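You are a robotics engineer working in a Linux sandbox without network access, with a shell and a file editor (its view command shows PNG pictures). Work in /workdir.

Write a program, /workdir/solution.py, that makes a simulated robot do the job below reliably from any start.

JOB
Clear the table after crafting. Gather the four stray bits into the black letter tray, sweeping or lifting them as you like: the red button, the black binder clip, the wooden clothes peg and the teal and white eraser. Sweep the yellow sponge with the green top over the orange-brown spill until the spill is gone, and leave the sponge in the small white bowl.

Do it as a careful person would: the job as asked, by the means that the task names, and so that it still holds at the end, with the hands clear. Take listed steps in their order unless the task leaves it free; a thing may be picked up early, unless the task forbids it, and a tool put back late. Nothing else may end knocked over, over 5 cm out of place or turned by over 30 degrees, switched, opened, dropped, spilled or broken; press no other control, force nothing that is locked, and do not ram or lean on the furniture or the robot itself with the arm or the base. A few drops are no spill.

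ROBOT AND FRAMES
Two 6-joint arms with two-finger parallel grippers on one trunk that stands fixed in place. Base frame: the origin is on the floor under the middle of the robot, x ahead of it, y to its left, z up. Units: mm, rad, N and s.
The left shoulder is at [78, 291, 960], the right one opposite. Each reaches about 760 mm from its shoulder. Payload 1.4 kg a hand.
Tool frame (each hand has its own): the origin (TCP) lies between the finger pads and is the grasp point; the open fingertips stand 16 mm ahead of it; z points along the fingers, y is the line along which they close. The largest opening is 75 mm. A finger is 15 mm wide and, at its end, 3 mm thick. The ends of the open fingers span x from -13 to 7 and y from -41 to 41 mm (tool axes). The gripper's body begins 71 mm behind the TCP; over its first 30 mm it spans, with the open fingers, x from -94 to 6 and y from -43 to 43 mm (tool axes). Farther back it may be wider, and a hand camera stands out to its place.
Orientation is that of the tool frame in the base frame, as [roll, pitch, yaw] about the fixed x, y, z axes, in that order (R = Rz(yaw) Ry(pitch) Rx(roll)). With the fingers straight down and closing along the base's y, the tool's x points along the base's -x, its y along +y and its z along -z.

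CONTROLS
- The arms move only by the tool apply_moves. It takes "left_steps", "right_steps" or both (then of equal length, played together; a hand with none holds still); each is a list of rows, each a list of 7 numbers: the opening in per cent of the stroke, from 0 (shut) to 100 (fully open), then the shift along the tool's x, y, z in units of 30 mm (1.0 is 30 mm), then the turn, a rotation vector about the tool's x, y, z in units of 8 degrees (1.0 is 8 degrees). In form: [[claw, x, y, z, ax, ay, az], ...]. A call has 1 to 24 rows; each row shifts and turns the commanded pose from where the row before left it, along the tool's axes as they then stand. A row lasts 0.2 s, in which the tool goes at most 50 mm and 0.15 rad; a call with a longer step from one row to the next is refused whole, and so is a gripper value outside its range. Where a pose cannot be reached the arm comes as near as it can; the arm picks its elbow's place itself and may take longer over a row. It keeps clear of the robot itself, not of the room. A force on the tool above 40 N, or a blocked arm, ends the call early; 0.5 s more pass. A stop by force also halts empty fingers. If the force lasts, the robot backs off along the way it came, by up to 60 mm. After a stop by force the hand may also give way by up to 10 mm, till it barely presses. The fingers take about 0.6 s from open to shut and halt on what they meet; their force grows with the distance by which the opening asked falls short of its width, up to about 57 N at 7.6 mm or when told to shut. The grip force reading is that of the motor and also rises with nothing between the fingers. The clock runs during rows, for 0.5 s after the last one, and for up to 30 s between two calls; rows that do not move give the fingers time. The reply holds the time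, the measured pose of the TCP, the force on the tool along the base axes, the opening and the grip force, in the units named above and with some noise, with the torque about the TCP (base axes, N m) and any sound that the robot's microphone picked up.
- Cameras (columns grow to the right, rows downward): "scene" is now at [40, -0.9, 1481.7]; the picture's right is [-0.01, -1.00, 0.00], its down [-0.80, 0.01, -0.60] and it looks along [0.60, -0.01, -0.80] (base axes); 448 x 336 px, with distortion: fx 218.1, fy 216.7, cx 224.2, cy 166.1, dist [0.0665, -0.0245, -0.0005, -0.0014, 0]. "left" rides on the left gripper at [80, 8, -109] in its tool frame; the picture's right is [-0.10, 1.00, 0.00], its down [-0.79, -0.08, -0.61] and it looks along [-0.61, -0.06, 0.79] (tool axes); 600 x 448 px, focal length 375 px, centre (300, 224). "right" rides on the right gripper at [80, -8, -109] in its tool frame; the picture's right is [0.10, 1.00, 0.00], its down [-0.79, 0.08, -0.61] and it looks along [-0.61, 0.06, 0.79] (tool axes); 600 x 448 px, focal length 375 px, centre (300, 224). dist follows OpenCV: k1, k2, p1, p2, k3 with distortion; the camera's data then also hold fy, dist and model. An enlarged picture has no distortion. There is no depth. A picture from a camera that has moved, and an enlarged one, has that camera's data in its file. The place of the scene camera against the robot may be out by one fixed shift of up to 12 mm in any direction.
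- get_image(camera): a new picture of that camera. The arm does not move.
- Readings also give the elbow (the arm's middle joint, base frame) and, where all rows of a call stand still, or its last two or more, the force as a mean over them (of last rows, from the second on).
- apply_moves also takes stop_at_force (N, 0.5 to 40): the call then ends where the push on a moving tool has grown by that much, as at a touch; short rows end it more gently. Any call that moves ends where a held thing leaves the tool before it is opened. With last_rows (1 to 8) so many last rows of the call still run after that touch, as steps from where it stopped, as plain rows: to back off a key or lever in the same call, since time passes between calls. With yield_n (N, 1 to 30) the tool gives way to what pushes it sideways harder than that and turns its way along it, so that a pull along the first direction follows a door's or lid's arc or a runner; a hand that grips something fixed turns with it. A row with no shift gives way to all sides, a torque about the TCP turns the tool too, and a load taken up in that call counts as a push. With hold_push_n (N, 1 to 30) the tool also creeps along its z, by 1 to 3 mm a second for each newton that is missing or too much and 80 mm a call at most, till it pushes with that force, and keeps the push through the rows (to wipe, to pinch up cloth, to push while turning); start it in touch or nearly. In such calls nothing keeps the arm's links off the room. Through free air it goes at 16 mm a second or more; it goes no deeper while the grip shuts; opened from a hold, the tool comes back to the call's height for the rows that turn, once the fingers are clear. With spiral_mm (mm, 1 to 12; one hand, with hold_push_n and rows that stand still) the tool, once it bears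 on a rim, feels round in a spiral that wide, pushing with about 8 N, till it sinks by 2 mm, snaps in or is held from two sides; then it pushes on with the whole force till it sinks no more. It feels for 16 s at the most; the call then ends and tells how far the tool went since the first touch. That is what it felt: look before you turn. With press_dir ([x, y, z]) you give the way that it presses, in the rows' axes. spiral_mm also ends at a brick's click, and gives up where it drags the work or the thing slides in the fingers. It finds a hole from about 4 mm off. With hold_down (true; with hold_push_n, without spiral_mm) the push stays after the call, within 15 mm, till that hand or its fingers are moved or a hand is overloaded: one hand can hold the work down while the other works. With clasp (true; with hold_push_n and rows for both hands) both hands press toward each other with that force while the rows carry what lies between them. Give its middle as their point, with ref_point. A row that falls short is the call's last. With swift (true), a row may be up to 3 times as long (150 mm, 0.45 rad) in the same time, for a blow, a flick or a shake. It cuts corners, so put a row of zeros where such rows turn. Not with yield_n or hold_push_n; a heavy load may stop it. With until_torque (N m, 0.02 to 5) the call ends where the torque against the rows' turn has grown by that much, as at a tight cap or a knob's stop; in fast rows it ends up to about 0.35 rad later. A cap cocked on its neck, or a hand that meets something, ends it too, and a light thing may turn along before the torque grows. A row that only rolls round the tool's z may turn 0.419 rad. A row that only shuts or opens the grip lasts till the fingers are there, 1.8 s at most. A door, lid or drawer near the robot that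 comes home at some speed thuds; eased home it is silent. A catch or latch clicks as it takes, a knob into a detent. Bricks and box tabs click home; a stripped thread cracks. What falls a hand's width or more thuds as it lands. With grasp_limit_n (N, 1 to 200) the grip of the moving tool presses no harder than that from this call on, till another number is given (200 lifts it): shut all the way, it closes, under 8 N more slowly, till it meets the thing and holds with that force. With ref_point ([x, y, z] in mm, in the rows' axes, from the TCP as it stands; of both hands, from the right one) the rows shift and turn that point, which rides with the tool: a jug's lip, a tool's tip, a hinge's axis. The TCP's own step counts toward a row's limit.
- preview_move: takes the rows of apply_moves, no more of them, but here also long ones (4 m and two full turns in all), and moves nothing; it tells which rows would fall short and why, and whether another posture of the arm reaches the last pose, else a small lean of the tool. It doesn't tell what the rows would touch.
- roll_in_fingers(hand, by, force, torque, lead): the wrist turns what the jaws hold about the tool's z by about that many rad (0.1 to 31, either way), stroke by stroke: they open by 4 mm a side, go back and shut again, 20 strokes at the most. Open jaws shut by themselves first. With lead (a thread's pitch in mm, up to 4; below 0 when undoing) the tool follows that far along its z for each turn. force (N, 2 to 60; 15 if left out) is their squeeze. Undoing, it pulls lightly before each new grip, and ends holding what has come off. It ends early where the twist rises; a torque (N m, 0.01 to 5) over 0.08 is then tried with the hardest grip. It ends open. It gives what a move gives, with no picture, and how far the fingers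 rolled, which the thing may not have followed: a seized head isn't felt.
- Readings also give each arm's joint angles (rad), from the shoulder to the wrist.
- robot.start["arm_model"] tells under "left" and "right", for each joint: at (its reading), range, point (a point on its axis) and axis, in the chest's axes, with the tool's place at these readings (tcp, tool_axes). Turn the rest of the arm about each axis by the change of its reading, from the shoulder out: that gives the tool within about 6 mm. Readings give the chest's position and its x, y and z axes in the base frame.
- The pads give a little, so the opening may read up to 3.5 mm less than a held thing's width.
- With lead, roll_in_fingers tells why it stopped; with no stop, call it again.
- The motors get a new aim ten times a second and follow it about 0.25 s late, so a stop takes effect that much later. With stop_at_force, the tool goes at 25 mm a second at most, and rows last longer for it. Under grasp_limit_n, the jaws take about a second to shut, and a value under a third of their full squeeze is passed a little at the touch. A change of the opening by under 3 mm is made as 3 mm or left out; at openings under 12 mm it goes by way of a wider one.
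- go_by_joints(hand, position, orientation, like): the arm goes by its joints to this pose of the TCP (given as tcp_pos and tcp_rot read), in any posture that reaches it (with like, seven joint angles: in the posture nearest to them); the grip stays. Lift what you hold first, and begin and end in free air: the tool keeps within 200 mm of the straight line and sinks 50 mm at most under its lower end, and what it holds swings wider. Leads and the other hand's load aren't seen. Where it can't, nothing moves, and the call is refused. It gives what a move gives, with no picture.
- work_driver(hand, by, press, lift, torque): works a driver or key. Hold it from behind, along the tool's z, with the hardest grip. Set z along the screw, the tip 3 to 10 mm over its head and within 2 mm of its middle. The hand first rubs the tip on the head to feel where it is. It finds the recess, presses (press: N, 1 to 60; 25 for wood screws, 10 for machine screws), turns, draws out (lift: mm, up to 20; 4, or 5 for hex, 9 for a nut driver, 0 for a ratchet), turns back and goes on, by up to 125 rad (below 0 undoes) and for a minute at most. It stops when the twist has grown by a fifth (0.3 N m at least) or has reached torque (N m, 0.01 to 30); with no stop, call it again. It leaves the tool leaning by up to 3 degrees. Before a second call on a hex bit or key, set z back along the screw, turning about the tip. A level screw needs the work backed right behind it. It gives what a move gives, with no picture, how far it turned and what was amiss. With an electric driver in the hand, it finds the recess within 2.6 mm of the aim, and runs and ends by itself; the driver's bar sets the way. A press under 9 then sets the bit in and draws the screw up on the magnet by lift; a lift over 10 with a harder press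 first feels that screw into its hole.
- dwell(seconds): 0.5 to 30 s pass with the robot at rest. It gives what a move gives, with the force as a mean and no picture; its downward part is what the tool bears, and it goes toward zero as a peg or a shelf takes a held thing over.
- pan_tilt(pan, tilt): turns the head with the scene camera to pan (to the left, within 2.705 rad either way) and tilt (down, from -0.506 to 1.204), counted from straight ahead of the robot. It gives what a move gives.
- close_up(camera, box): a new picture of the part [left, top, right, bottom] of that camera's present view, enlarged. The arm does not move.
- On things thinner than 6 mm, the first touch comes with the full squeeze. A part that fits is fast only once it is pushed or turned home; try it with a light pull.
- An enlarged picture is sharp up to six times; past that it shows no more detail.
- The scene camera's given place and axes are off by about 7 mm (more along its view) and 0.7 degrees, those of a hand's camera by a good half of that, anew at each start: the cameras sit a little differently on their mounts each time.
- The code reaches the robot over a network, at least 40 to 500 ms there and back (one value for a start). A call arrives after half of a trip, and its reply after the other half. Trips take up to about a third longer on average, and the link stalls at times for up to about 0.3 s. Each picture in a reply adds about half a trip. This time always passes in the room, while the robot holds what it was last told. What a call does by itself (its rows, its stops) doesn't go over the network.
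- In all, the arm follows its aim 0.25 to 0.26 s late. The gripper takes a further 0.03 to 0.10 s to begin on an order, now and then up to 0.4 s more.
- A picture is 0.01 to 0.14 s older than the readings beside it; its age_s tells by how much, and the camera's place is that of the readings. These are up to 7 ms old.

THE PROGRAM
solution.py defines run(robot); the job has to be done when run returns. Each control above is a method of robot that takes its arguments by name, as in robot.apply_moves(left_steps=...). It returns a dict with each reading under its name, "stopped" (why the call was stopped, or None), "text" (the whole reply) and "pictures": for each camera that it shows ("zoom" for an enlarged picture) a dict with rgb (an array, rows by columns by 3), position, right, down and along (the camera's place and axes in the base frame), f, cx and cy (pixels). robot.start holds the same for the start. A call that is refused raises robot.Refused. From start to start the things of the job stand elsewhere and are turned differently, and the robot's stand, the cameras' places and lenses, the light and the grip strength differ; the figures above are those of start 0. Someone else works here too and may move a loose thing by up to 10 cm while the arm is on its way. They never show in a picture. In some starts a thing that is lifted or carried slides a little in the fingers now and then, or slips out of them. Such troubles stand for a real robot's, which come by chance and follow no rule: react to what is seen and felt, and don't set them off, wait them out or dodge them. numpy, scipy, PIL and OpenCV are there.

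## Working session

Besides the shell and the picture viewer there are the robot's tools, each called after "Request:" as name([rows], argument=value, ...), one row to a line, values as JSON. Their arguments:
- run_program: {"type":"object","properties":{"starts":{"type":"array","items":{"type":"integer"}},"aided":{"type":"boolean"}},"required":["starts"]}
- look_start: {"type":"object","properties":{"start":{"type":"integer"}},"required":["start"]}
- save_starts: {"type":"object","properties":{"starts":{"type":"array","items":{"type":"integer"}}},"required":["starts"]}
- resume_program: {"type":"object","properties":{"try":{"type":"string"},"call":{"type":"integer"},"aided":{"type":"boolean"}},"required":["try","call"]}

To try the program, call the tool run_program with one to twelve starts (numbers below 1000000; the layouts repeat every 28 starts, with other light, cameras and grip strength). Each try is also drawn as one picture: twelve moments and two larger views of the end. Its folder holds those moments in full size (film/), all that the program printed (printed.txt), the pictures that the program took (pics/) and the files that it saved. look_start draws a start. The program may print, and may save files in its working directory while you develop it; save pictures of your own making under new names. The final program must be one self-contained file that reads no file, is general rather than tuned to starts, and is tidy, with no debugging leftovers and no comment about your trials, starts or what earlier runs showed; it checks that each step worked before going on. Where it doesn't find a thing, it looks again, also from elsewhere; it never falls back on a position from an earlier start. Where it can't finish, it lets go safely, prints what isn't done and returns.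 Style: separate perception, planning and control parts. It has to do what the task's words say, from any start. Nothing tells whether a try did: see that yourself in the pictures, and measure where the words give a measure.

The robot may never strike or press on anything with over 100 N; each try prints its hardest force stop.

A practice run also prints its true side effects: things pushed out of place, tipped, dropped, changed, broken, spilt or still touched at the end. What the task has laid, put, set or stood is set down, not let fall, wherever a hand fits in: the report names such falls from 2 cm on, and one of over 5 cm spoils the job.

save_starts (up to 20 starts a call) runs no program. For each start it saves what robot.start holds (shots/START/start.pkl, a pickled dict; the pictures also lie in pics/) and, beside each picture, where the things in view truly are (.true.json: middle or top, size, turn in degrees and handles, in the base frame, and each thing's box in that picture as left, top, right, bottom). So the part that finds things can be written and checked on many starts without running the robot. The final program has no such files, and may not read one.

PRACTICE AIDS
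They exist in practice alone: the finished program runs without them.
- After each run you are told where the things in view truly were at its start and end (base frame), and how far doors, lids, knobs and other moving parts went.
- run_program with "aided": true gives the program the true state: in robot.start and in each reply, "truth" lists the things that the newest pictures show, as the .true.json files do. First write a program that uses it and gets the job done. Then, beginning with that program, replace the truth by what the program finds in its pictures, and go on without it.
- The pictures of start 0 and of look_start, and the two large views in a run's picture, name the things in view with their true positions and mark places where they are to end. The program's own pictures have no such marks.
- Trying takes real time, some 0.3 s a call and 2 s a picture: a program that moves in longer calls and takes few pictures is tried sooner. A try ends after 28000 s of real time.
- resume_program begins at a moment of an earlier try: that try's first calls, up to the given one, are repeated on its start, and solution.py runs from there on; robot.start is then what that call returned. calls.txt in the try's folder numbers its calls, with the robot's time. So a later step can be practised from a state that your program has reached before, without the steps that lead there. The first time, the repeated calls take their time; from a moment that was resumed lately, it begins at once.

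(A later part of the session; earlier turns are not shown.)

```bash
cd /workdir; mkdir -p dev; cat > dev/tab.py <<'E'
import json,pickle,numpy as np
for s in range(40):
    d=pickle.load(open(f'shots/{s}/start.pkl','rb'))
    T={}
    for c in ['scene','left','right']:
        for t in json.load(open(f'shots/{s}/pics/000_{c}.true.json'))['things']:
            T[t['name']]=t
    print(s, 'L',d['left_tcp_pos'],'R',d['right_tcp_pos'],d['head pan, tilt'],d['chest position'])
    for n,t in T.items():
        if 'jaw' in n: continue
        print('    ',n,t['centre'],t.get('size'),t.get('yaw'),t.get('tilt'),t.get('foot_top_z'),t.get('corners',''),t.get('top_z',''))
E
python3 dev/tab.py | head -230
```

```text
0 L [299.0, 147.5, 1017.0] R [257.5, -93.5, 1016.4] [-0.01, 0.93] [0.2, 0.0, 960.1]
     button [384.0, 273.0, 762.0] [22.0, 21.0, 4.0] -130.0 0 [760.0, 764.0]  
     letter tray [490.0, 0.0, 792.0] [220.0, 300.0, 65.0] -90.0 0 [760.0, 825.0]  
     binder clip [481.0, 316.0, 772.0] [35.0, 13.0, 25.0] -79.0 0 [760.0, 785.0]  
     clothes peg [576.0, 182.0, 765.0] [72.0, 8.0, 10.0] 148.0 0 [760.0, 770.0]  
     eraser [448.0, 246.0, 766.0] [62.0, 22.0, 12.0] 110.0 0 [760.0, 772.0]  
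     sponge [433.0, -357.0, 776.0] None None None None [[483.0, -378.0, 763.0], [433.0, -303.0, 763.0], [383.0, -337.0, 763.0], [433.0, -411.0, 777.0]] 792.0
     small bowl [569.0, -405.0, 783.0] [110.0, 107.0, 46.0] 102.0 0 [760.0, 806.0]  
1 L [277.2, 444.0, 1013.8] R [278.6, -179.5, 1017.0] [-0.038, 1.157] [-0.0, -0.0, 960.0]
     button [503.0, 125.0, 762.0] [22.0, 21.0, 4.0] 96.0 0 [760.0, 764.0]  
     letter tray [477.0, -76.0, 792.0] [220.0, 300.0, 65.0] -90.0 0 [760.0, 825.0]  
     binder clip [455.0, 271.0, 772.0] [35.0, 13.0, 25.0] 126.0 0 [760.0, 785.0]  
     clothes peg [536.0, 102.0, 765.0] [72.0, 8.0, 10.0] 3.0 0 [760.0, 770.0]  
     eraser [375.0, 239.0, 766.0] [62.0, 22.0, 12.0] 131.0 0 [760.0, 772.0]  
     sponge [393.0, -370.0, 776.0] None None None None [[428.0, -329.0, 763.0], [368.0, -322.0, 777.0], [358.0, -411.0, 789.0], [417.0, -418.0, 763.0]] 792.0
     small bowl [537.0, -395.0, 783.0] [110.0, 107.0, 46.0] 80.0 0 [760.0, 806.0]  
2 L [258.4, 470.3, 1015.5] R [301.7, -140.2, 1016.7] [0.019, 1.052] [-0.0, 0.1, 959.9]
     button [446.0, 178.0, 762.0] [22.0, 21.0, 4.0] -61.0 0 [760.0, 764.0]  
     letter tray [491.0, 25.0, 792.0] [220.0, 300.0, 65.0] 95.0 0 [760.0, 825.0]  
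     binder clip [475.0, 221.0, 772.0] [35.0, 13.0, 25.0] 15.0 0 [760.0, 785.0]  
     clothes peg [543.0, 272.0, 765.0] [72.0, 8.0, 10.0] 108.0 0 [760.0, 770.0]  
     eraser [397.0, 385.0, 766.0] [62.0, 22.0, 12.0] -10.0 0 [760.0, 772.0]  
     sponge [417.0, -404.0, 776.0] None None None None [[459.0, -370.0, 763.0], [401.0, -352.0, 763.0], [375.0, -438.0, 777.0], [432.0, -456.0, 763.0]] 792.0
     small bowl [565.0, -339.0, 783.0] [110.0, 107.0, 46.0] 63.0 0 [760.0, 806.0]  
3 L [275.4, 451.5, 1014.9] R [250.9, -105.3, 1016.0] [-0.03, 1.04] [-0.0, -0.1, 960.0]
     button [488.0, 140.0, 762.0] [22.0, 21.0, 4.0] 65.0 0 [760.0, 764.0]  
     letter tray [490.0, 0.0, 792.0] [220.0, 300.0, 65.0] -90.0 0 [760.0, 825.0]  
     binder clip [356.0, 204.0, 772.0] [35.0, 13.0, 25.0] -46.0 0 [760.0, 785.0]  
     eraser [447.0, 297.0, 766.0] [62.0, 22.0, 12.0] 166.0 0 [760.0, 772.0]  
     sponge [454.0, -443.0, 776.0] None None None None [[488.0, -401.0, 763.0], [429.0, -396.0, 763.0], [420.0, -485.0, 777.0], [479.0, -491.0, 763.0]] 792.0
     small bowl [574.0, -391.0, 783.0] [110.0, 107.0, 46.0] -165.0 0 [760.0, 806.0]  
4 L [257.9, 470.6, 1014.1] R [261.4, -82.2, 1016.3] [0.035, 0.944] [-0.1, -0.0, 960.1]
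     button [498.0, 246.0, 762.0] [22.0, 21.0, 4.0] 41.0 0 [760.0, 764.0]  
     letter tray [520.0, 30.0, 792.0] [220.0, 300.0, 65.0] -92.0 0 [760.0, 825.0]  
     clothes peg [646.0, 210.0, 765.0] [72.0, 8.0, 10.0] -32.0 0 [760.0, 770.0]  
     eraser [547.0, 307.0, 766.0] [62.0, 22.0, 12.0] -97.0 0 [760.0, 772.0]  
     sponge [440.0, -371.0, 776.0] None None None None [[493.0, -380.0, 777.0], [428.0, -319.0, 763.0], [387.0, -362.0, 777.0], [452.0, -424.0, 789.0]] 792.0
     small bowl [597.0, -365.0, 783.0] [110.0, 107.0, 46.0] -173.0 0 [760.0, 806.0]  
5 L [273.8, 447.8, 1014.0] R [296.9, -150.4, 1016.2] [-0.253, 1.114] [0.0, 0.1, 960.0]
     button [424.0, 151.0, 762.0] [22.0, 21.0, 4.0] -175.0 0 [760.0, 764.0]  
     letter tray [518.0, -18.0, 792.0] [220.0, 300.0, 65.0] -76.0 0 [760.0, 825.0]  
     binder clip [535.0, 156.0, 772.0] [35.0, 13.0, 25.0] 112.0 0 [760.0, 785.0]  
     clothes peg [463.0, 202.0, 765.0] [72.0, 8.0, 10.0] 159.0 0 [760.0, 770.0]  
     eraser [483.0, 332.0, 766.0] [62.0, 22.0, 12.0] -7.0 0 [760.0, 772.0]  
     sponge [401.0, -465.0, 776.0] None None None None [[454.0, -458.0, 763.0], [374.0, -418.0, 763.0], [347.0, -472.0, 763.0], [428.0, -512.0, 777.0]] 792.0
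     small bowl [584.0, -386.0, 783.0] [110.0, 107.0, 46.0] -172.0 0 [760.0, 806.0]  
6 L [254.1, 96.6, 1016.6] R [253.0, -104.7, 1015.4] [-0.194, 1.124] [-0.1, 0.1, 960.0]
     button [376.0, 139.0, 762.0] [22.0, 21.0, 4.0] 127.0 0 [760.0, 764.0]  
     letter tray [501.0, -12.0, 792.0] [220.0, 300.0, 65.0] -85.0 0 [760.0, 825.0]  
     binder clip [386.0, 289.0, 772.0] [35.0, 13.0, 25.0] 95.0 0 [760.0, 785.0]  
     clothes peg [581.0, 146.0, 765.0] [72.0, 8.0, 10.0] 163.0 0 [760.0, 770.0]  
     eraser [471.0, 275.0, 766.0] [62.0, 22.0, 12.0] 164.0 0 [760.0, 772.0]  
     sponge [415.0, -376.0, 776.0] None None None None [[469.0, -379.0, 777.0], [438.0, -327.0, 763.0], [361.0, -374.0, 763.0], [392.0, -425.0, 763.0]] 792.0
     small bowl [567.0, -432.0, 783.0] [110.0, 107.0, 46.0] -46.0 0 [760.0, 806.0]  
7 L [247.4, 474.2, 1015.8] R [256.7, -94.8, 1016.4] [0.077, 0.93] [-0.1, -0.0, 960.0]
     button [451.0, 211.0, 762.0] [22.0, 21.0, 4.0] 39.0 0 [760.0, 764.0]  
     letter tray [520.0, 71.0, 792.0] [220.0, 300.0, 65.0] 89.0 0 [760.0, 825.0]  
     binder clip [570.0, 256.0, 772.0] [35.0, 13.0, 25.0] 10.0 0 [760.0, 785.0]  
     clothes peg [513.0, 353.0, 765.0] [72.0, 8.0, 10.0] -106.0 0 [760.0, 770.0]  
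     eraser [433.0, 257.0, 766.0] [62.0, 22.0, 12.0] 131.0 0 [760.0, 772.0]  
     sponge [451.0, -369.0, 776.0] None None None None [[501.0, -390.0, 763.0], [451.0, -315.0, 777.0], [401.0, -348.0, 763.0], [451.0, -423.0, 763.0]] 792.0
     small bowl [608.0, -346.0, 783.0] [110.0, 107.0, 46.0] 151.0 0 [760.0, 806.0]  
8 L [293.2, 158.5, 1016.7] R [305.3, -136.0, 1016.5] [-0.147, 1.007] [-0.2, 0.1, 960.0]
     button [440.0, 264.0, 762.0] [22.0, 21.0, 4.0] -119.0 0 [760.0, 764.0]  
     letter tray [440.0, 0.0, 792.0] [220.0, 300.0, 65.0] -90.0 0 [760.0, 825.0]  
     binder clip [305.0, 222.0, 772.0] [35.0, 13.0, 25.0] -45.0 0 [760.0, 785.0]  
     clothes peg [470.0, 207.0, 765.0] [72.0, 8.0, 10.0] 2.0 0 [760.0, 770.0]  
     eraser [396.0, 339.0, 766.0] [62.0, 22.0, 12.0] 21.0 0 [760.0, 772.0]  
     sponge [398.0, -421.0, 776.0] None None None None [[452.0, -426.0, 763.0], [423.0, -374.0, 763.0], [344.0, -416.0, 777.0], [373.0, -469.0, 763.0]] 792.0
     small bowl [537.0, -287.0, 783.0] [110.0, 107.0, 46.0] 85.0 0 [760.0, 806.0]  
9 L [247.3, 481.2, 1014.7] R [263.3, -67.2, 1016.5] [0.021, 1.091] [-0.1, 0.1, 960.0]
     button [390.0, 301.0, 762.0] [22.0, 21.0, 4.0] -4.0 0 [760.0, 764.0]  
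     letter tray [503.0, 60.0, 792.0] [220.0, 300.0, 65.0] 96.0 0 [760.0, 825.0]  
     binder clip [372.0, 236.0, 772.0] [35.0, 13.0, 25.0] 12.0 0 [760.0, 785.0]  
     clothes peg [525.0, 248.0, 765.0] [72.0, 8.0, 10.0] -140.0 0 [760.0, 770.0]  
     eraser [479.0, 339.0, 766.0] [62.0, 22.0, 12.0] -144.0 0 [760.0, 772.0]  
     sponge [419.0, -393.0, 776.0] None None None None [[464.0, -422.0, 763.0], [463.0, -362.0, 763.0], [374.0, -364.0, 777.0], [375.0, -424.0, 763.0]] 792.0
     small bowl [574.0, -304.0, 783.0] [110.0, 107.0, 46.0] 67.0 0 [760.0, 806.0]  
10 L [298.3, 150.6, 1016.3] R [300.4, -142.0, 1016.9] [-0.26, 1.065] [0.1, -0.0, 960.1]
     button [450.0, 135.0, 762.0] [22.0, 21.0, 4.0] 179.0 0 [760.0, 764.0]  
     letter tray [490.0, 0.0, 792.0] [220.0, 300.0, 65.0] -90.0 0 [760.0, 825.0]  
     binder clip [445.0, 227.0, 772.0] [35.0, 13.0, 25.0] 150.0 0 [760.0, 785.0]  
     clothes peg [509.0, 193.0, 765.0] [72.0, 8.0, 10.0] 141.0 0 [760.0, 770.0]  
     eraser [461.0, 320.0, 766.0] [62.0, 22.0, 12.0] 56.0 0 [760.0, 772.0]  
     sponge [545.0, -261.0, 776.0] None None None None [[577.0, -218.0, 789.0], [517.0, -215.0, 763.0], [513.0, -304.0, 763.0], [572.0, -307.0, 763.0]] 792.0
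     small bowl [561.0, -405.0, 783.0] [110.0, 107.0, 46.0] -126.0 0 [760.0, 806.0]  
11 L [256.9, 96.3, 1016.2] R [285.7, -171.5, 1016.2] [-0.281, 0.97] [-0.0, -0.1, 959.8]
     button [360.0, 247.0, 762.0] [22.0, 21.0, 4.0] -158.0 0 [760.0, 764.0]  
     letter tray [452.0, -17.0, 792.0] [220.0, 300.0, 65.0] 92.0 0 [760.0, 825.0]  
     clothes peg [549.0, 179.0, 765.0] [72.0, 8.0, 10.0] -122.0 0 [760.0, 770.0]  
     eraser [385.0, 187.0, 766.0] [62.0, 22.0, 12.0] 60.0 0 [760.0, 772.0]  
     sponge [400.0, -421.0, 776.0] None None None None [[452.0, -433.0, 763.0], [391.0, -368.0, 763.0], [347.0, -409.0, 763.0], [409.0, -474.0, 777.0]] 792.0
     small bowl [543.0, -440.0, 783.0] [110.0, 107.0, 46.0] 96.0 0 [760.0, 806.0]  
12 L [279.9, 180.3, 1016.4] R [261.8, -73.6, 1016.6] [0.133, 0.803] [0.0, 0.0, 959.9]
     button [384.0, 258.0, 762.0] [22.0, 21.0, 4.0] -129.0 0 [760.0, 764.0]  
     letter tray [490.0, 50.0, 792.0] [220.0, 300.0, 65.0] -90.0 0 [760.0, 825.0]  
     binder clip [495.0, 290.0, 772.0] [35.0, 13.0, 25.0] 30.0 0 [760.0, 785.0]  
     clothes peg [503.0, 232.0, 765.0] [72.0, 8.0, 10.0] 150.0 0 [760.0, 770.0]  
     eraser [481.0, 349.0, 766.0] [62.0, 22.0, 12.0] 89.0 0 [760.0, 772.0]  
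     sponge [479.0, -386.0, 776.0] None None None None [[510.0, -342.0, 763.0], [451.0, -340.0, 763.0], [447.0, -430.0, 777.0], [507.0, -432.0, 763.0]] 792.0
     small bowl [560.0, -270.0, 783.0] [110.0, 107.0, 46.0] -90.0 0 [760.0, 806.0]  
13 L [256.4, 472.4, 1014.9] R [251.3, -103.9, 1016.6] [-0.234, 1.033] [0.1, -0.2, 960.1]
     letter tray [542.0, 3.0, 792.0] [220.0, 300.0, 65.0] 102.0 0 [760.0, 825.0]  
     binder clip [476.0, 233.0, 772.0] [35.0, 13.0, 25.0] -140.0 0 [760.0, 785.0]  
     clothes peg [606.0, 333.0, 765.0] [72.0, 8.0, 10.0] -15.0 0 [760.0, 770.0]  
     eraser [460.0, 304.0, 766.0] [62.0, 22.0, 12.0] -131.0 0 [760.0, 772.0]  
     sponge [532.0, -455.0, 776.0] None None None None [[562.0, -500.0, 763.0], [562.0, -410.0, 789.0], [502.0, -410.0, 763.0], [502.0, -500.0, 763.0]] 792.0
     small bowl [649.0, -230.0, 783.0] [110.0, 107.0, 46.0] -94.0 0 [760.0, 806.0]  
14 L [258.3, 464.7, 1013.3] R [295.1, -153.3, 1016.3] [-0.19, 1.189] [-0.1, 0.0, 959.9]
     button [426.0, 199.0, 762.0] [22.0, 21.0, 4.0] 35.0 0 [760.0, 764.0]  
     letter tray [440.0, 0.0, 792.0] [220.0, 300.0, 65.0] -90.0 0 [760.0, 825.0]  
     binder clip [329.0, 147.0, 772.0] [35.0, 13.0, 25.0] -154.0 0 [760.0, 785.0]  
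     clothes peg [519.0, 331.0, 765.0] [72.0, 8.0, 10.0] 42.0 0 [760.0, 770.0]  
     eraser [384.0, 285.0, 766.0] [62.0, 22.0, 12.0] -6.0 0 [760.0, 772.0]  
     sponge [341.0, -324.0, 776.0] None None None None [[384.0, -357.0, 763.0], [355.0, -272.0, 777.0], [298.0, -292.0, 763.0], [327.0, -376.0, 763.0]] 792.0
     small bowl [528.0, -375.0, 783.0] [110.0, 107.0, 46.0] 76.0 0 [760.0, 806.0]  
15 L [255.6, 466.9, 1014.6] R [302.2, -140.4, 1016.4] [0.012, 1.194] [-0.0, -0.1, 959.9]
     button [382.0, 183.0, 762.0] [22.0, 21.0, 4.0] -101.0 0 [760.0, 764.0]  
     letter tray [466.0, 23.0, 792.0] [220.0, 300.0, 65.0] 97.0 0 [760.0, 825.0]  
     binder clip [504.0, 198.0, 772.0] [35.0, 13.0, 25.0] 73.0 0 [760.0, 785.0]  
     clothes peg [557.0, 309.0, 765.0] [72.0, 8.0, 10.0] -44.0 0 [760.0, 770.0]  
     eraser [477.0, 281.0, 766.0] [62.0, 22.0, 12.0] 24.0 0 [760.0, 772.0]  
     sponge [438.0, -433.0, 776.0] None None None None [[474.0, -473.0, 763.0], [461.0, -384.0, 763.0], [402.0, -393.0, 777.0], [415.0, -482.0, 789.0]] 792.0
     small bowl [582.0, -237.0, 783.0] [110.0, 107.0, 46.0] -70.0 0 [760.0, 806.0]  
16 L [300.1, 145.3, 1016.1] R [254.9, -96.3, 1015.6] [-0.047, 0.92] [-0.1, -0.1, 959.9]
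     button [359.0, 156.0, 762.0] [22.0, 21.0, 4.0] -7.0 0 [760.0, 764.0]  
     letter tray [455.0, 2.0, 792.0] [220.0, 300.0, 65.0] -100.0 0 [760.0, 825.0]  
     binder clip [432.0, 254.0, 772.0] [35.0, 13.0, 25.0] -108.0 0 [760.0, 785.0]  
     clothes peg [489.0, 318.0, 765.0] [72.0, 8.0, 10.0] 158.0 0 [760.0, 770.0]  
     eraser [382.0, 400.0, 766.0] [62.0, 22.0, 12.0] 50.0 0 [760.0, 772.0]  
     sponge [341.0, -433.0, 776.0] None None None None [[393.0, -420.0, 777.0], [349.0, -380.0, 763.0], [289.0, -446.0, 763.0], [333.0, -486.0, 763.0]] 792.0
     small bowl [523.0, -366.0, 783.0] [110.0, 107.0, 46.0] -164.0 0 [760.0, 806.0]  
17 L [244.6, 482.2, 1016.6] R [257.7, -88.0, 1015.8] [0.03, 1.091] [0.1, -0.1, 960.2]
     button [419.0, 187.0, 762.0] [22.0, 21.0, 4.0] 11.0 0 [760.0, 764.0]  
     letter tray [516.0, 38.0, 792.0] [220.0, 300.0, 65.0] 84.0 0 [760.0, 825.0]  
     binder clip [430.0, 297.0, 772.0] [35.0, 13.0, 25.0] 170.0 0 [760.0, 785.0]  
     clothes peg [567.0, 240.0, 765.0] [72.0, 8.0, 10.0] 88.0 0 [760.0, 770.0]  
     eraser [467.0, 347.0, 766.0] [62.0, 22.0, 12.0] -174.0 0 [760.0, 772.0]  
     sponge [455.0, -342.0, 776.0] None None None None [[485.0, -387.0, 763.0], [484.0, -297.0, 777.0], [424.0, -298.0, 763.0], [426.0, -387.0, 763.0]] 792.0
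     small bowl [580.0, -231.0, 783.0] [110.0, 107.0, 46.0] -6.0 0 [760.0, 806.0]  
18 L [289.3, 171.8, 1016.1] R [256.6, -94.5, 1016.6] [-0.094, 0.96] [0.1, 0.1, 960.0]
     button [315.0, 241.0, 762.0] [22.0, 21.0, 4.0] -107.0 0 [760.0, 764.0]  
     letter tray [440.0, 50.0, 792.0] [220.0, 300.0, 65.0] -90.0 0 [760.0, 825.0]  
     binder clip [494.0, 204.0, 772.0] [35.0, 13.0, 25.0] -16.0 0 [760.0, 785.0]  
     clothes peg [525.0, 271.0, 765.0] [72.0, 8.0, 10.0] 48.0 0 [760.0, 770.0]  
     eraser [372.0, 289.0, 766.0] [62.0, 22.0, 12.0] -47.0 0 [760.0, 772.0]  
     sponge [328.0, -346.0, 776.0] None None None None [[367.0, -383.0, 763.0], [347.0, -296.0, 777.0], [289.0, -309.0, 763.0], [309.0, -397.0, 763.0]] 792.0
     small bowl [495.0, -385.0, 783.0] [110.0, 107.0, 46.0] -169.0 0 [760.0, 806.0]  
19 L [252.7, 107.1, 1015.8] R [300.6, -141.5, 1016.9] [-0.136, 0.915] [-0.0, -0.1, 960.1]
     button [442.0, 293.0, 762.0] [22.0, 21.0, 4.0] -107.0 0 [760.0, 764.0]  
     letter tray [484.0, 1.0, 792.0] [220.0, 300.0, 65.0] 97.0 0 [760.0, 825.0]  
     binder clip [569.0, 275.0, 772.0] [35.0, 13.0, 25.0] -123.0 0 [760.0, 785.0]  
     clothes peg [515.0, 271.0, 765.0] [72.0, 8.0, 10.0] -127.0 0 [760.0, 770.0]  
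     eraser [437.0, 358.0, 766.0] [62.0, 22.0, 12.0] -20.0 0 [760.0, 772.0]  
     sponge [435.0, -387.0, 776.0] None None None None [[486.0, -406.0, 763.0], [471.0, -347.0, 777.0], [384.0, -369.0, 789.0], [398.0, -427.0, 777.0]] 792.0
     small bowl [563.0, -419.0, 783.0] [110.0, 107.0, 46.0] -82.0 0 [760.0, 806.0]  
20 L [252.6, 100.6, 1016.6] R [256.9, -95.7, 1016.2] [-0.211, 0.915] [0.1, -0.1, 960.1]
     button [443.0, 306.0, 762.0] [22.0, 21.0, 4.0] 60.0 0 [760.0, 764.0]  
     letter tray [490.0, 0.0, 792.0] [220.0, 300.0, 65.0] -90.0 0 [760.0, 825.0]  
     binder clip [548.0, 267.0, 772.0] [35.0, 13.0, 25.0] 86.0 0 [760.0, 785.0]  
     clothes peg [489.0, 284.0, 765.0] [72.0, 8.0, 10.0] 75.0 0 [760.0, 770.0]  
     eraser [454.0, 149.0, 766.0] [62.0, 22.0, 12.0] -24.0 0 [760.0, 772.0]  
     sponge [425.0, -417.0, 776.0] None None None None [[478.0, -406.0, 777.0], [395.0, -373.0, 789.0], [372.0, -428.0, 763.0], [455.0, -461.0, 763.0]] 792.0
     small bowl [561.0, -375.0, 783.0] [110.0, 107.0, 46.0] 169.0 0 [760.0, 806.0]  
21 L [275.9, 445.9, 1013.0] R [251.5, -108.4, 1015.9] [-0.031, 0.874] [0.2, -0.2, 960.0]
     button [446.0, 195.0, 762.0] [22.0, 21.0, 4.0] 56.0 0 [760.0, 764.0]  
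     letter tray [478.0, -46.0, 792.0] [220.0, 300.0, 65.0] 85.0 0 [760.0, 825.0]  
     binder clip [398.0, 261.0, 772.0] [35.0, 13.0, 25.0] -89.0 0 [760.0, 785.0]  
     clothes peg [401.0, 157.0, 765.0] [72.0, 8.0, 10.0] 5.0 0 [760.0, 770.0]  
     eraser [325.0, 198.0, 766.0] [62.0, 22.0, 12.0] -159.0 0 [760.0, 772.0]  
     sponge [392.0, -431.0, 776.0] None None None None [[438.0, -403.0, 763.0], [384.0, -378.0, 777.0], [346.0, -459.0, 789.0], [400.0, -484.0, 777.0]] 792.0
     small bowl [529.0, -347.0, 783.0] [110.0, 107.0, 46.0] 14.0 0 [760.0, 806.0]  
22 L [249.8, 478.5, 1014.3] R [261.4, -82.3, 1016.6] [-0.007, 1.094] [0.1, 0.1, 959.9]
     button [514.0, 224.0, 762.0] [22.0, 21.0, 4.0] -15.0 0 [760.0, 764.0]  
     letter tray [490.0, 30.0, 792.0] [220.0, 300.0, 65.0] -86.0 0 [760.0, 825.0]  
     binder clip [477.0, 293.0, 772.0] [35.0, 13.0, 25.0] -156.0 0 [760.0, 785.0]  
     eraser [385.0, 413.0, 766.0] [62.0, 22.0, 12.0] 159.0 0 [760.0, 772.0]  
     sponge [414.0, -432.0, 776.0] None None None None [[456.0, -398.0, 763.0], [399.0, -380.0, 763.0], [372.0, -466.0, 777.0], [429.0, -484.0, 763.0]] 792.0
     small bowl [574.0, -226.0, 783.0] [110.0, 107.0, 46.0] -101.0 0 [760.0, 806.0]  
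23 L [248.0, 480.2, 1014.8] R [258.3, -90.6, 1016.2] [-0.021, 0.991] [-0.1, 0.0, 960.1]
     button [505.0, 273.0, 762.0] [22.0, 21.0, 4.0] -130.0 0 [760.0, 764.0]  
     letter tray [502.0, 61.0, 792.0] [220.0, 300.0, 65.0] 80.0 0 [760.0, 825.0]  
     binder clip [553.0, 242.0, 772.0] [35.0, 13.0, 25.0] 74.0 0 [760.0, 785.0]  
     clothes peg [418.0, 268.0, 765.0] [72.0, 8.0, 10.0] -109.0 0 [760.0, 770.0]  
     eraser [352.0, 284.0, 766.0] [62.0, 22.0, 12.0] -92.0 0 [760.0, 772.0]  
     sponge [381.0, -270.0, 776.0] None None None None [[418.0, -231.0, 763.0], [359.0, -221.0, 777.0], [344.0, -309.0, 789.0], [403.0, -319.0, 763.0]] 792.0
     small bowl [506.0, -393.0, 783.0] [110.0, 107.0, 46.0] 169.0 0 [760.0, 806.0]  
24 L [281.9, 434.8, 1015.8] R [301.8, -149.4, 1019.6] [-0.339, 1.084] [0.1, 0.0, 959.9]
     button [511.0, 199.0, 762.0] [22.0, 21.0, 4.0] 118.0 0 [760.0, 764.0]  
     letter tray [490.0, -50.0, 792.0] [220.0, 300.0, 65.0] -90.0 0 [760.0, 825.0]  
     binder clip [488.0, 164.0, 772.0] [35.0, 13.0, 25.0] 131.0 0 [760.0, 785.0]  
     clothes peg [553.0, 98.0, 765.0] [72.0, 8.0, 10.0] 154.0 0 [760.0, 770.0]  
     eraser [399.0, 144.0, 766.0] [62.0, 22.0, 12.0] -136.0 0 [760.0, 772.0]  
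     sponge [396.0, -512.0, 776.0] None None None None [[444.0, -487.0, 777.0], [391.0, -458.0, 763.0], [348.0, -537.0, 763.0], [401.0, -566.0, 763.0]] 792.0
     small bowl [573.0, -285.0, 783.0] [110.0, 107.0, 46.0] 89.0 0 [760.0, 806.0]  
25 L [256.8, 465.9, 1014.3] R [303.3, -136.5, 1016.9] [-0.204, 1.054] [-0.0, 0.1, 960.0]
     button [390.0, 193.0, 762.0] [22.0, 21.0, 4.0] 138.0 0 [760.0, 764.0]  
     letter tray [495.0, 10.0, 792.0] [220.0, 300.0, 65.0] 77.0 0 [760.0, 825.0]  
     binder clip [437.0, 252.0, 772.0] [35.0, 13.0, 25.0] -38.0 0 [760.0, 785.0]  
     clothes peg [570.0, 302.0, 765.0] [72.0, 8.0, 10.0] 8.0 0 [760.0, 770.0]  
     eraser [370.0, 292.0, 766.0] [62.0, 22.0, 12.0] -92.0 0 [760.0, 772.0]  
     sponge [423.0, -356.0, 776.0] None None None None [[475.0, -342.0, 763.0], [430.0, -303.0, 763.0], [371.0, -370.0, 777.0], [416.0, -409.0, 763.0]] 792.0
     small bowl [591.0, -398.0, 783.0] [110.0, 107.0, 46.0] 91.0 0 [760.0, 806.0]  
26 L [278.8, 437.5, 1013.9] R [289.4, -164.5, 1016.2] [-0.161, 1.18] [-0.0, -0.2, 960.0]
     button [446.0, 181.0, 762.0] [22.0, 21.0, 4.0] 163.0 0 [760.0, 764.0]  
     letter tray [440.0, -50.0, 792.0] [220.0, 300.0, 65.0] -90.0 0 [760.0, 825.0]  
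     binder clip [432.0, 86.0, 772.0] [35.0, 13.0, 25.0] 176.0 0 [760.0, 785.0]  
     clothes peg [501.0, 292.0, 765.0] [72.0, 8.0, 10.0] -36.0 0 [760.0, 770.0]  
     eraser [309.0, 291.0, 766.0] [62.0, 22.0, 12.0] 97.0 0 [760.0, 772.0]  
     sponge [326.0, -458.0, 776.0] None None None None [[359.0, -500.0, 777.0], [352.0, -411.0, 789.0], [292.0, -416.0, 777.0], [300.0, -505.0, 763.0]] 792.0
     small bowl [518.0, -472.0, 783.0] [110.0, 107.0, 46.0] -117.0 0 [760.0, 806.0]  
27 L [277.9, 447.5, 1014.6] R [292.0, -160.2, 1016.4] [-0.265, 0.846] [0.1, 0.1, 960.0]
     button [543.0, 139.0, 762.0] [22.0, 21.0, 4.0] -136.0 0 [760.0, 764.0]  
     letter tray [501.0, -34.0, 792.0] [220.0, 300.0, 65.0] -86.0 0 [760.0, 825.0]  
     binder clip [480.0, 233.0, 772.0] [35.0, 13.0, 25.0] 175.0 0 [760.0, 785.0]  
     clothes peg [554.0, 196.0, 765.0] [72.0, 8.0, 10.0] -154.0 0 [760.0, 770.0]  
     eraser [394.0, 187.0, 766.0] [62.0, 22.0, 12.0] 85.0 0 [760.0, 772.0]  
     sponge [569.0, -313.0, 776.0] None None None None [[609.0, -350.0, 777.0], [587.0, -263.0, 789.0], [529.0, -277.0, 777.0], [550.0, -364.0, 763.0]] 792.0
     small bowl [532.0, -503.0, 783.0] [110.0, 107.0, 46.0] 82.0 0 [760.0, 806.0]  
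28 L [257.3, 88.3, 1017.2] R [262.0, -80.0, 1016.3] [-0.227, 0.852] [-0.1, -0.1, 960.1]
     button [384.0, 273.0, 762.0] [22.0, 21.0, 4.0] -130.0 0 [760.0, 764.0]  
     letter tray [490.0, 0.0, 792.0] [220.0, 300.0, 65.0] -90.0 0 [760.0, 825.0]  
     binder clip [481.0, 316.0, 772.0] [35.0, 13.0, 25.0] -79.0 0 [760.0, 785.0]  
     clothes peg [576.0, 182.0, 765.0] [72.0, 8.0, 10.0] 148.0 0 [760.0, 770.0]  
     eraser [448.0, 246.0, 766.0] [62.0, 22.0, 12.0] 110.0 0 [760.0, 772.0]  
     sponge [433.0, -357.0, 776.0] None None None None [[483.0, -378.0, 763.0], [433.0, -303.0, 763.0], [383.0, -337.0, 763.0], [433.0, -411.0, 777.0]] 792.0
     small bowl [569.0, -405.0, 783.0] [110.0, 107.0, 46.0] 102.0 0 [760.0, 806.0]  
29 L [276.8, 443.4, 1014.2] R [281.5, -174.6, 1017.0] [-0.269, 0.92] [-0.0, -0.1, 960.1]
     button [503.0, 125.0, 762.0] [22.0, 21.0, 4.0] 96.0 0 [760.0, 764.0]  
     letter tray [477.0, -76.0, 792.0] [220.0, 300.0, 65.0] -90.0 0 [760.0, 825.0]  
```

```bash
cd /workdir; cat > dev/mont.py <<'E'
import pickle,numpy as np,cv2,sys
def mont(ims,cols):
    h,w=ims[0].shape[:2]
    while len(ims)%cols: ims.append(np.zeros_like(ims[0]))
    return np.vstack([np.hstack(ims[i:i+cols]) for i in range(0,len(ims),cols)])
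if __name__=='__main__':
  for k in range(3):
    ims=[]
    for s in range(k*12,k*12+12):
        d=pickle.load(open(f'shots/{s}/start.pkl','rb'))
        im=d['pictures']['scene']['rgb'][:,:,::-1].copy()
        cv2.putText(im,str(s),(5,20),0,0.7,(0,0,255),2)
        ims.append(im)
    cv2.imwrite(f'dev/m{k}.png',mont(ims,4))
E
python3 dev/mont.py
```

```text
(no output)
```

View /workdir/dev/m0.png

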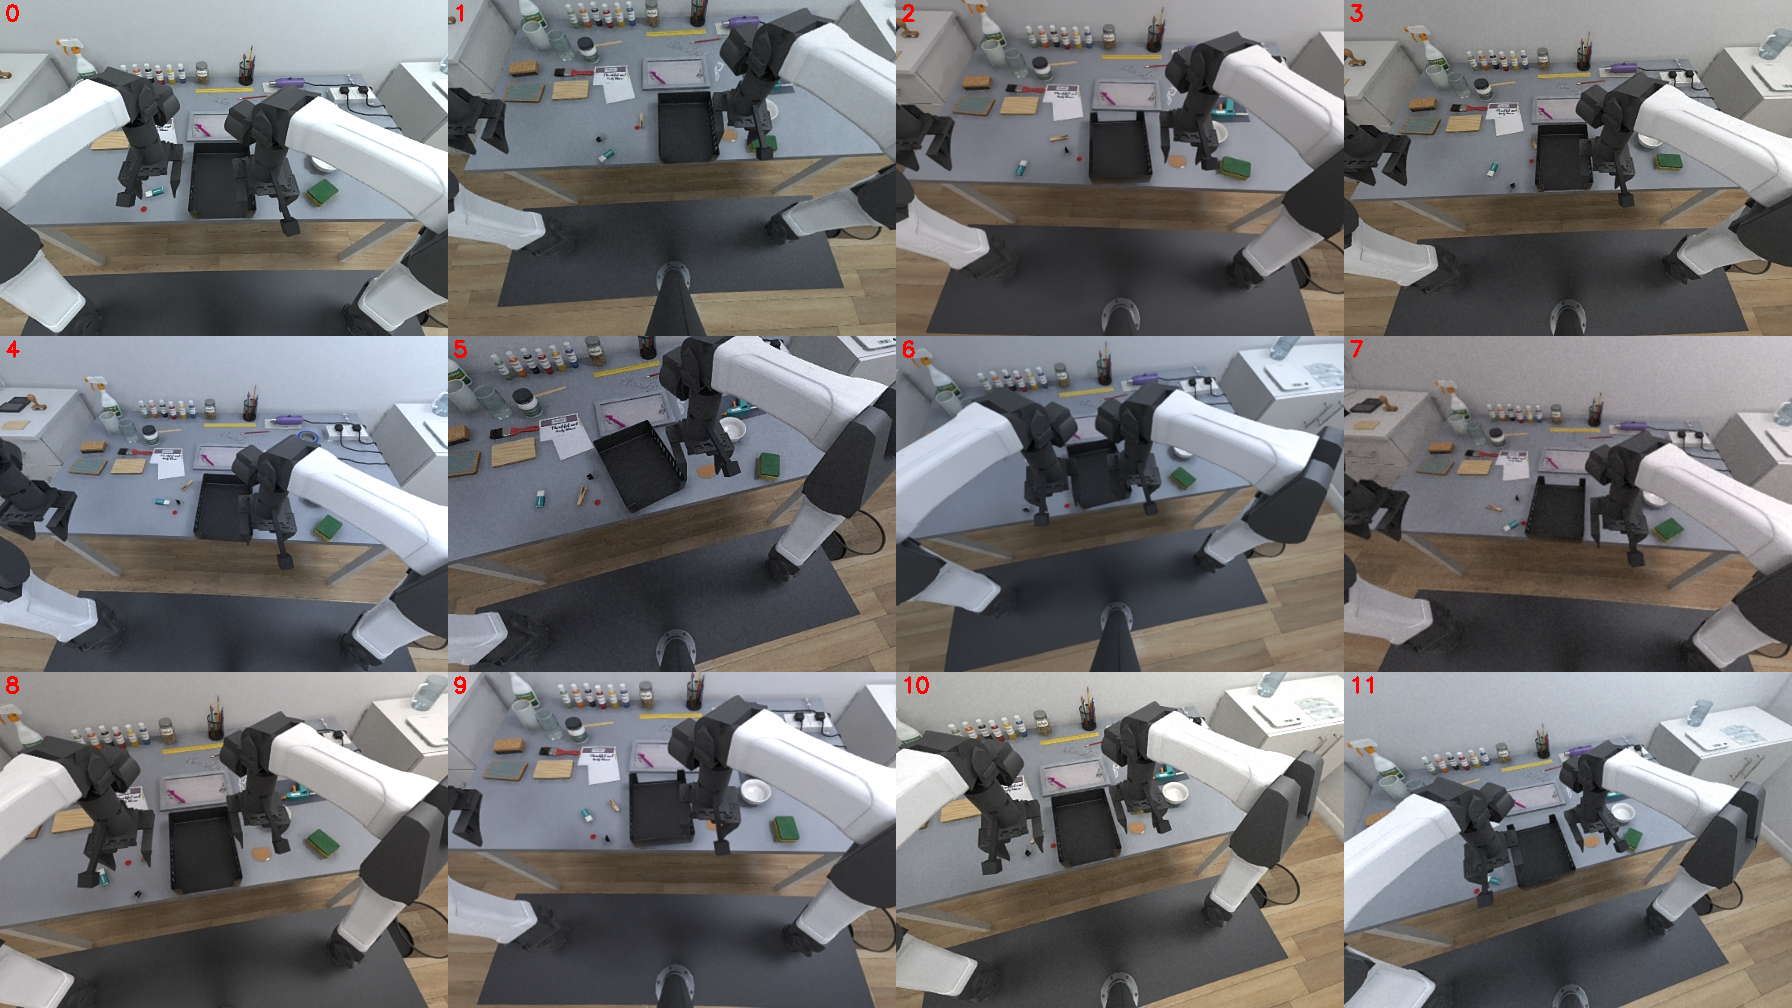

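```bash
cd /workdir; cat > dev/m2.py <<'E'
import pickle,numpy as np,cv2,sys
sys.path.insert(0,'dev')
from mont import mont
for c in ['left','right']:
    ims=[]
    for s in range(1,10):
        d=pickle.load(open(f'shots/{s}/start.pkl','rb'))
        im=d['pictures'][c]['rgb'][:,:,::-1].copy()
        cv2.putText(im,str(s),(5,20),0,0.7,(0,0,255),2)
        ims.append(im)
    cv2.imwrite(f'dev/h_{c}.png',mont(ims,3))
for s in range(12):
    d=pickle.load(open(f'shots/{s}/start.pkl','rb'))
    for c,p in d['pictures'].items():
        print(s,c,{k:(np.round(v,3).tolist() if k!='rgb' and k!='model' else '') for k,v in p.items() if k not in('rgb',)})
E
python3 dev/m2.py
```

```text
0 scene {'position': [40.0, -0.9, 1481.7], 'right': [-0.012, -1.0, 0.0], 'down': [-0.801, 0.009, -0.598], 'along': [0.598, -0.007, -0.801], 'f': 218.1, 'cx': 224.2, 'cy': 166.1, 'fy': 216.7, 'dist': [0.066, -0.024, -0.0, -0.001, 0.0], 'model': '', 'age_s': 0.099}
0 right {'position': [176.5, -100.6, 1123.5], 'right': [-0.101, 0.995, -0.002], 'down': [0.781, 0.08, 0.619], 'along': [0.616, 0.061, -0.785], 'f': 374.7, 'cx': 300.0, 'cy': 224.0, 'age_s': 0.121}
0 left {'position': [219.0, 157.1, 1126.6], 'right': [0.098, 0.995, -0.01], 'down': [0.785, -0.072, 0.615], 'along': [0.612, -0.068, -0.788], 'f': 374.7, 'cx': 300.0, 'cy': 224.0, 'age_s': 0.097}
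1 scene {'position': [21.1, -2.6, 1464.3], 'right': [-0.039, -0.999, 0.0], 'down': [-0.915, 0.036, -0.402], 'along': [0.402, -0.016, -0.915], 'f': 196.5, 'cx': 224.2, 'cy': 166.1, 'fy': 195.2, 'dist': [0.066, -0.024, -0.0, -0.001, 0.0], 'model': '', 'age_s': 0.044}
1 right {'position': [199.8, -188.8, 1126.0], 'right': [-0.104, 0.994, 0.003], 'down': [0.792, 0.081, 0.605], 'along': [0.601, 0.066, -0.796], 'f': 374.7, 'cx': 300.0, 'cy': 224.0, 'age_s': 0.037}
1 left {'position': [196.8, 449.4, 1124.1], 'right': [0.095, 0.995, 0.015], 'down': [0.787, -0.085, 0.612], 'along': [0.61, -0.046, -0.791], 'f': 374.7, 'cx': 300.0, 'cy': 224.0, 'age_s': 0.044}
2 scene {'position': [30.3, 1.5, 1471.7], 'right': [0.02, -1.0, 0.0], 'down': [-0.868, -0.017, -0.496], 'along': [0.496, 0.01, -0.868], 'f': 215.4, 'cx': 224.2, 'cy': 166.1, 'fy': 214.0, 'dist': [0.066, -0.024, -0.0, -0.001, 0.0], 'model': '', 'age_s': 0.044}
2 right {'position': [222.2, -148.3, 1125.1], 'right': [-0.099, 0.995, 0.007], 'down': [0.788, 0.074, 0.611], 'along': [0.607, 0.066, -0.792], 'f': 374.7, 'cx': 300.0, 'cy': 224.0, 'age_s': 0.034}
2 left {'position': [178.2, 477.9, 1124.8], 'right': [0.096, 0.995, 0.004], 'down': [0.784, -0.078, 0.616], 'along': [0.613, -0.056, -0.788], 'f': 374.7, 'cx': 300.0, 'cy': 224.0, 'age_s': 0.042}
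3 scene {'position': [31.3, -2.3, 1472.7], 'right': [-0.029, -1.0, 0.0], 'down': [-0.862, 0.025, -0.506], 'along': [0.506, -0.015, -0.862], 'f': 191.0, 'cx': 224.2, 'cy': 166.1, 'fy': 189.8, 'dist': [0.066, -0.024, -0.0, -0.001, 0.0], 'model': '', 'age_s': 0.134}
3 right {'position': [171.6, -114.4, 1124.0], 'right': [-0.101, 0.995, 0.005], 'down': [0.789, 0.077, 0.61], 'along': [0.606, 0.066, -0.793], 'f': 374.7, 'cx': 300.0, 'cy': 224.0, 'age_s': 0.129}
3 left {'position': [194.8, 457.4, 1125.1], 'right': [0.096, 0.995, 0.016], 'down': [0.787, -0.085, 0.611], 'along': [0.609, -0.046, -0.792], 'f': 374.7, 'cx': 300.0, 'cy': 224.0, 'age_s': 0.114}
4 scene {'position': [38.8, 3.0, 1480.3], 'right': [0.035, -0.999, 0.0], 'down': [-0.81, -0.028, -0.586], 'along': [0.586, 0.02, -0.81], 'f': 202.4, 'cx': 224.2, 'cy': 166.1, 'fy': 201.1, 'dist': [0.066, -0.024, -0.0, -0.001, 0.0], 'model': '', 'age_s': 0.023}
4 right {'position': [180.9, -90.4, 1123.5], 'right': [-0.099, 0.995, -0.004], 'down': [0.782, 0.08, 0.618], 'along': [0.616, 0.058, -0.786], 'f': 374.7, 'cx': 300.0, 'cy': 224.0, 'age_s': 0.019}
4 left {'position': [177.9, 476.6, 1124.5], 'right': [0.097, 0.995, 0.01], 'down': [0.788, -0.083, 0.609], 'along': [0.607, -0.051, -0.793], 'f': 374.7, 'cx': 300.0, 'cy': 224.0, 'age_s': 0.037}
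5 scene {'position': [22.8, -17.8, 1467.2], 'right': [-0.251, -0.968, 0.0], 'down': [-0.869, 0.225, -0.441], 'along': [0.427, -0.111, -0.898], 'f': 226.6, 'cx': 224.2, 'cy': 166.1, 'fy': 225.2, 'dist': [0.066, -0.024, -0.0, -0.001, 0.0], 'model': '', 'age_s': 0.123}
5 right {'position': [217.3, -159.5, 1124.3], 'right': [-0.102, 0.995, 0.008], 'down': [0.786, 0.076, 0.613], 'along': [0.609, 0.068, -0.79], 'f': 374.7, 'cx': 300.0, 'cy': 224.0, 'age_s': 0.122}
5 left {'position': [193.1, 453.7, 1123.8], 'right': [0.094, 0.996, 0.014], 'down': [0.785, -0.082, 0.614], 'along': [0.612, -0.047, -0.789], 'f': 374.7, 'cx': 300.0, 'cy': 224.0, 'age_s': 0.123}
6 scene {'position': [22.8, -13.5, 1466.4], 'right': [-0.192, -0.981, 0.0], 'down': [-0.885, 0.173, -0.431], 'along': [0.423, -0.083, -0.902], 'f': 181.3, 'cx': 224.2, 'cy': 166.1, 'fy': 180.1, 'dist': [0.066, -0.024, -0.0, -0.001, 0.0], 'model': '', 'age_s': 0.019}
6 right {'position': [172.2, -113.4, 1123.4], 'right': [-0.101, 0.995, -0.002], 'down': [0.785, 0.081, 0.615], 'along': [0.612, 0.06, -0.789], 'f': 374.7, 'cx': 300.0, 'cy': 224.0, 'age_s': 0.014}
6 left {'position': [173.6, 105.5, 1126.4], 'right': [0.102, 0.995, -0.008], 'down': [0.788, -0.076, 0.611], 'along': [0.608, -0.069, -0.791], 'f': 374.7, 'cx': 300.0, 'cy': 224.0, 'age_s': 0.035}
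7 scene {'position': [39.7, 6.5, 1481.7], 'right': [0.076, -0.997, 0.0], 'down': [-0.799, -0.061, -0.598], 'along': [0.596, 0.045, -0.801], 'f': 195.7, 'cx': 224.2, 'cy': 166.1, 'fy': 194.4, 'dist': [0.066, -0.024, -0.0, -0.001, 0.0], 'model': '', 'age_s': 0.123}
7 right {'position': [175.3, -102.5, 1123.9], 'right': [-0.096, 0.995, -0.002], 'down': [0.782, 0.077, 0.618], 'along': [0.616, 0.058, -0.786], 'f': 374.7, 'cx': 300.0, 'cy': 224.0, 'age_s': 0.119}
7 left {'position': [167.2, 481.2, 1125.9], 'right': [0.096, 0.995, 0.007], 'down': [0.787, -0.08, 0.612], 'along': [0.61, -0.053, -0.791], 'f': 374.7, 'cx': 300.0, 'cy': 224.0, 'age_s': 0.114}
8 scene {'position': [33.0, -11.8, 1475.2], 'right': [-0.147, -0.989, 0.0], 'down': [-0.836, 0.124, -0.534], 'along': [0.528, -0.078, -0.846], 'f': 225.9, 'cx': 224.2, 'cy': 166.1, 'fy': 224.5, 'dist': [0.066, -0.024, -0.0, -0.001, 0.0], 'model': '', 'age_s': 0.03}
8 right {'position': [225.1, -143.7, 1124.4], 'right': [-0.098, 0.995, -0.004], 'down': [0.783, 0.08, 0.617], 'along': [0.615, 0.058, -0.787], 'f': 374.7, 'cx': 300.0, 'cy': 224.0, 'age_s': 0.018}
8 left {'position': [213.0, 166.8, 1126.5], 'right': [0.102, 0.995, -0.008], 'down': [0.785, -0.075, 0.616], 'along': [0.612, -0.069, -0.788], 'f': 374.7, 'cx': 300.0, 'cy': 224.0, 'age_s': 0.019}
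9 scene {'position': [27.0, 1.6, 1468.8], 'right': [0.021, -1.0, 0.0], 'down': [-0.887, -0.018, -0.462], 'along': [0.461, 0.01, -0.887], 'f': 214.3, 'cx': 224.2, 'cy': 166.1, 'fy': 213.0, 'dist': [0.066, -0.024, -0.0, -0.001, 0.0], 'model': '', 'age_s': 0.129}
9 right {'position': [184.1, -76.2, 1125.0], 'right': [-0.1, 0.995, 0.008], 'down': [0.788, 0.074, 0.611], 'along': [0.608, 0.067, -0.791], 'f': 374.7, 'cx': 300.0, 'cy': 224.0, 'age_s': 0.105}
9 left {'position': [167.2, 487.1, 1124.7], 'right': [0.089, 0.996, 0.011], 'down': [0.789, -0.077, 0.61], 'along': [0.608, -0.046, -0.792], 'f': 374.7, 'cx': 300.0, 'cy': 224.0, 'age_s': 0.106}
10 scene {'position': [26.7, -19.4, 1470.8], 'right': [-0.257, -0.966, 0.0], 'down': [-0.845, 0.225, -0.485], 'along': [0.469, -0.125, -0.874], 'f': 204.5, 'cx': 224.2, 'cy': 166.1, 'fy': 203.2, 'dist': [0.066, -0.024, -0.0, -0.001, 0.0], 'model': '', 'age_s': 0.048}
10 right {'position': [221.2, -151.4, 1124.9], 'right': [-0.101, 0.995, 0.01], 'down': [0.787, 0.074, 0.612], 'along': [0.608, 0.07, -0.791], 'f': 374.7, 'cx': 300.0, 'cy': 224.0, 'age_s': 0.027}
10 left {'position': [218.1, 158.0, 1126.2], 'right': [0.1, 0.995, 0.003], 'down': [0.784, -0.08, 0.616], 'along': [0.613, -0.059, -0.788], 'f': 374.7, 'cx': 300.0, 'cy': 224.0, 'age_s': 0.044}
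11 scene {'position': [33.6, -23.0, 1478.2], 'right': [-0.277, -0.961, 0.0], 'down': [-0.793, 0.229, -0.565], 'along': [0.543, -0.157, -0.825], 'f': 189.9, 'cx': 224.2, 'cy': 166.1, 'fy': 188.7, 'dist': [0.066, -0.024, -0.0, -0.001, 0.0], 'model': '', 'age_s': 0.024}
11 right {'position': [206.0, -179.6, 1124.5], 'right': [-0.098, 0.995, 0.006], 'down': [0.788, 0.074, 0.611], 'along': [0.608, 0.065, -0.792], 'f': 374.7, 'cx': 300.0, 'cy': 224.0, 'age_s': 0.034}
11 left {'position': [176.4, 104.1, 1125.7], 'right': [0.101, 0.995, 0.005], 'down': [0.784, -0.082, 0.616], 'along': [0.613, -0.058, -0.788], 'f': 374.7, 'cx': 300.0, 'cy': 224.0, 'age_s': 0.039}
```

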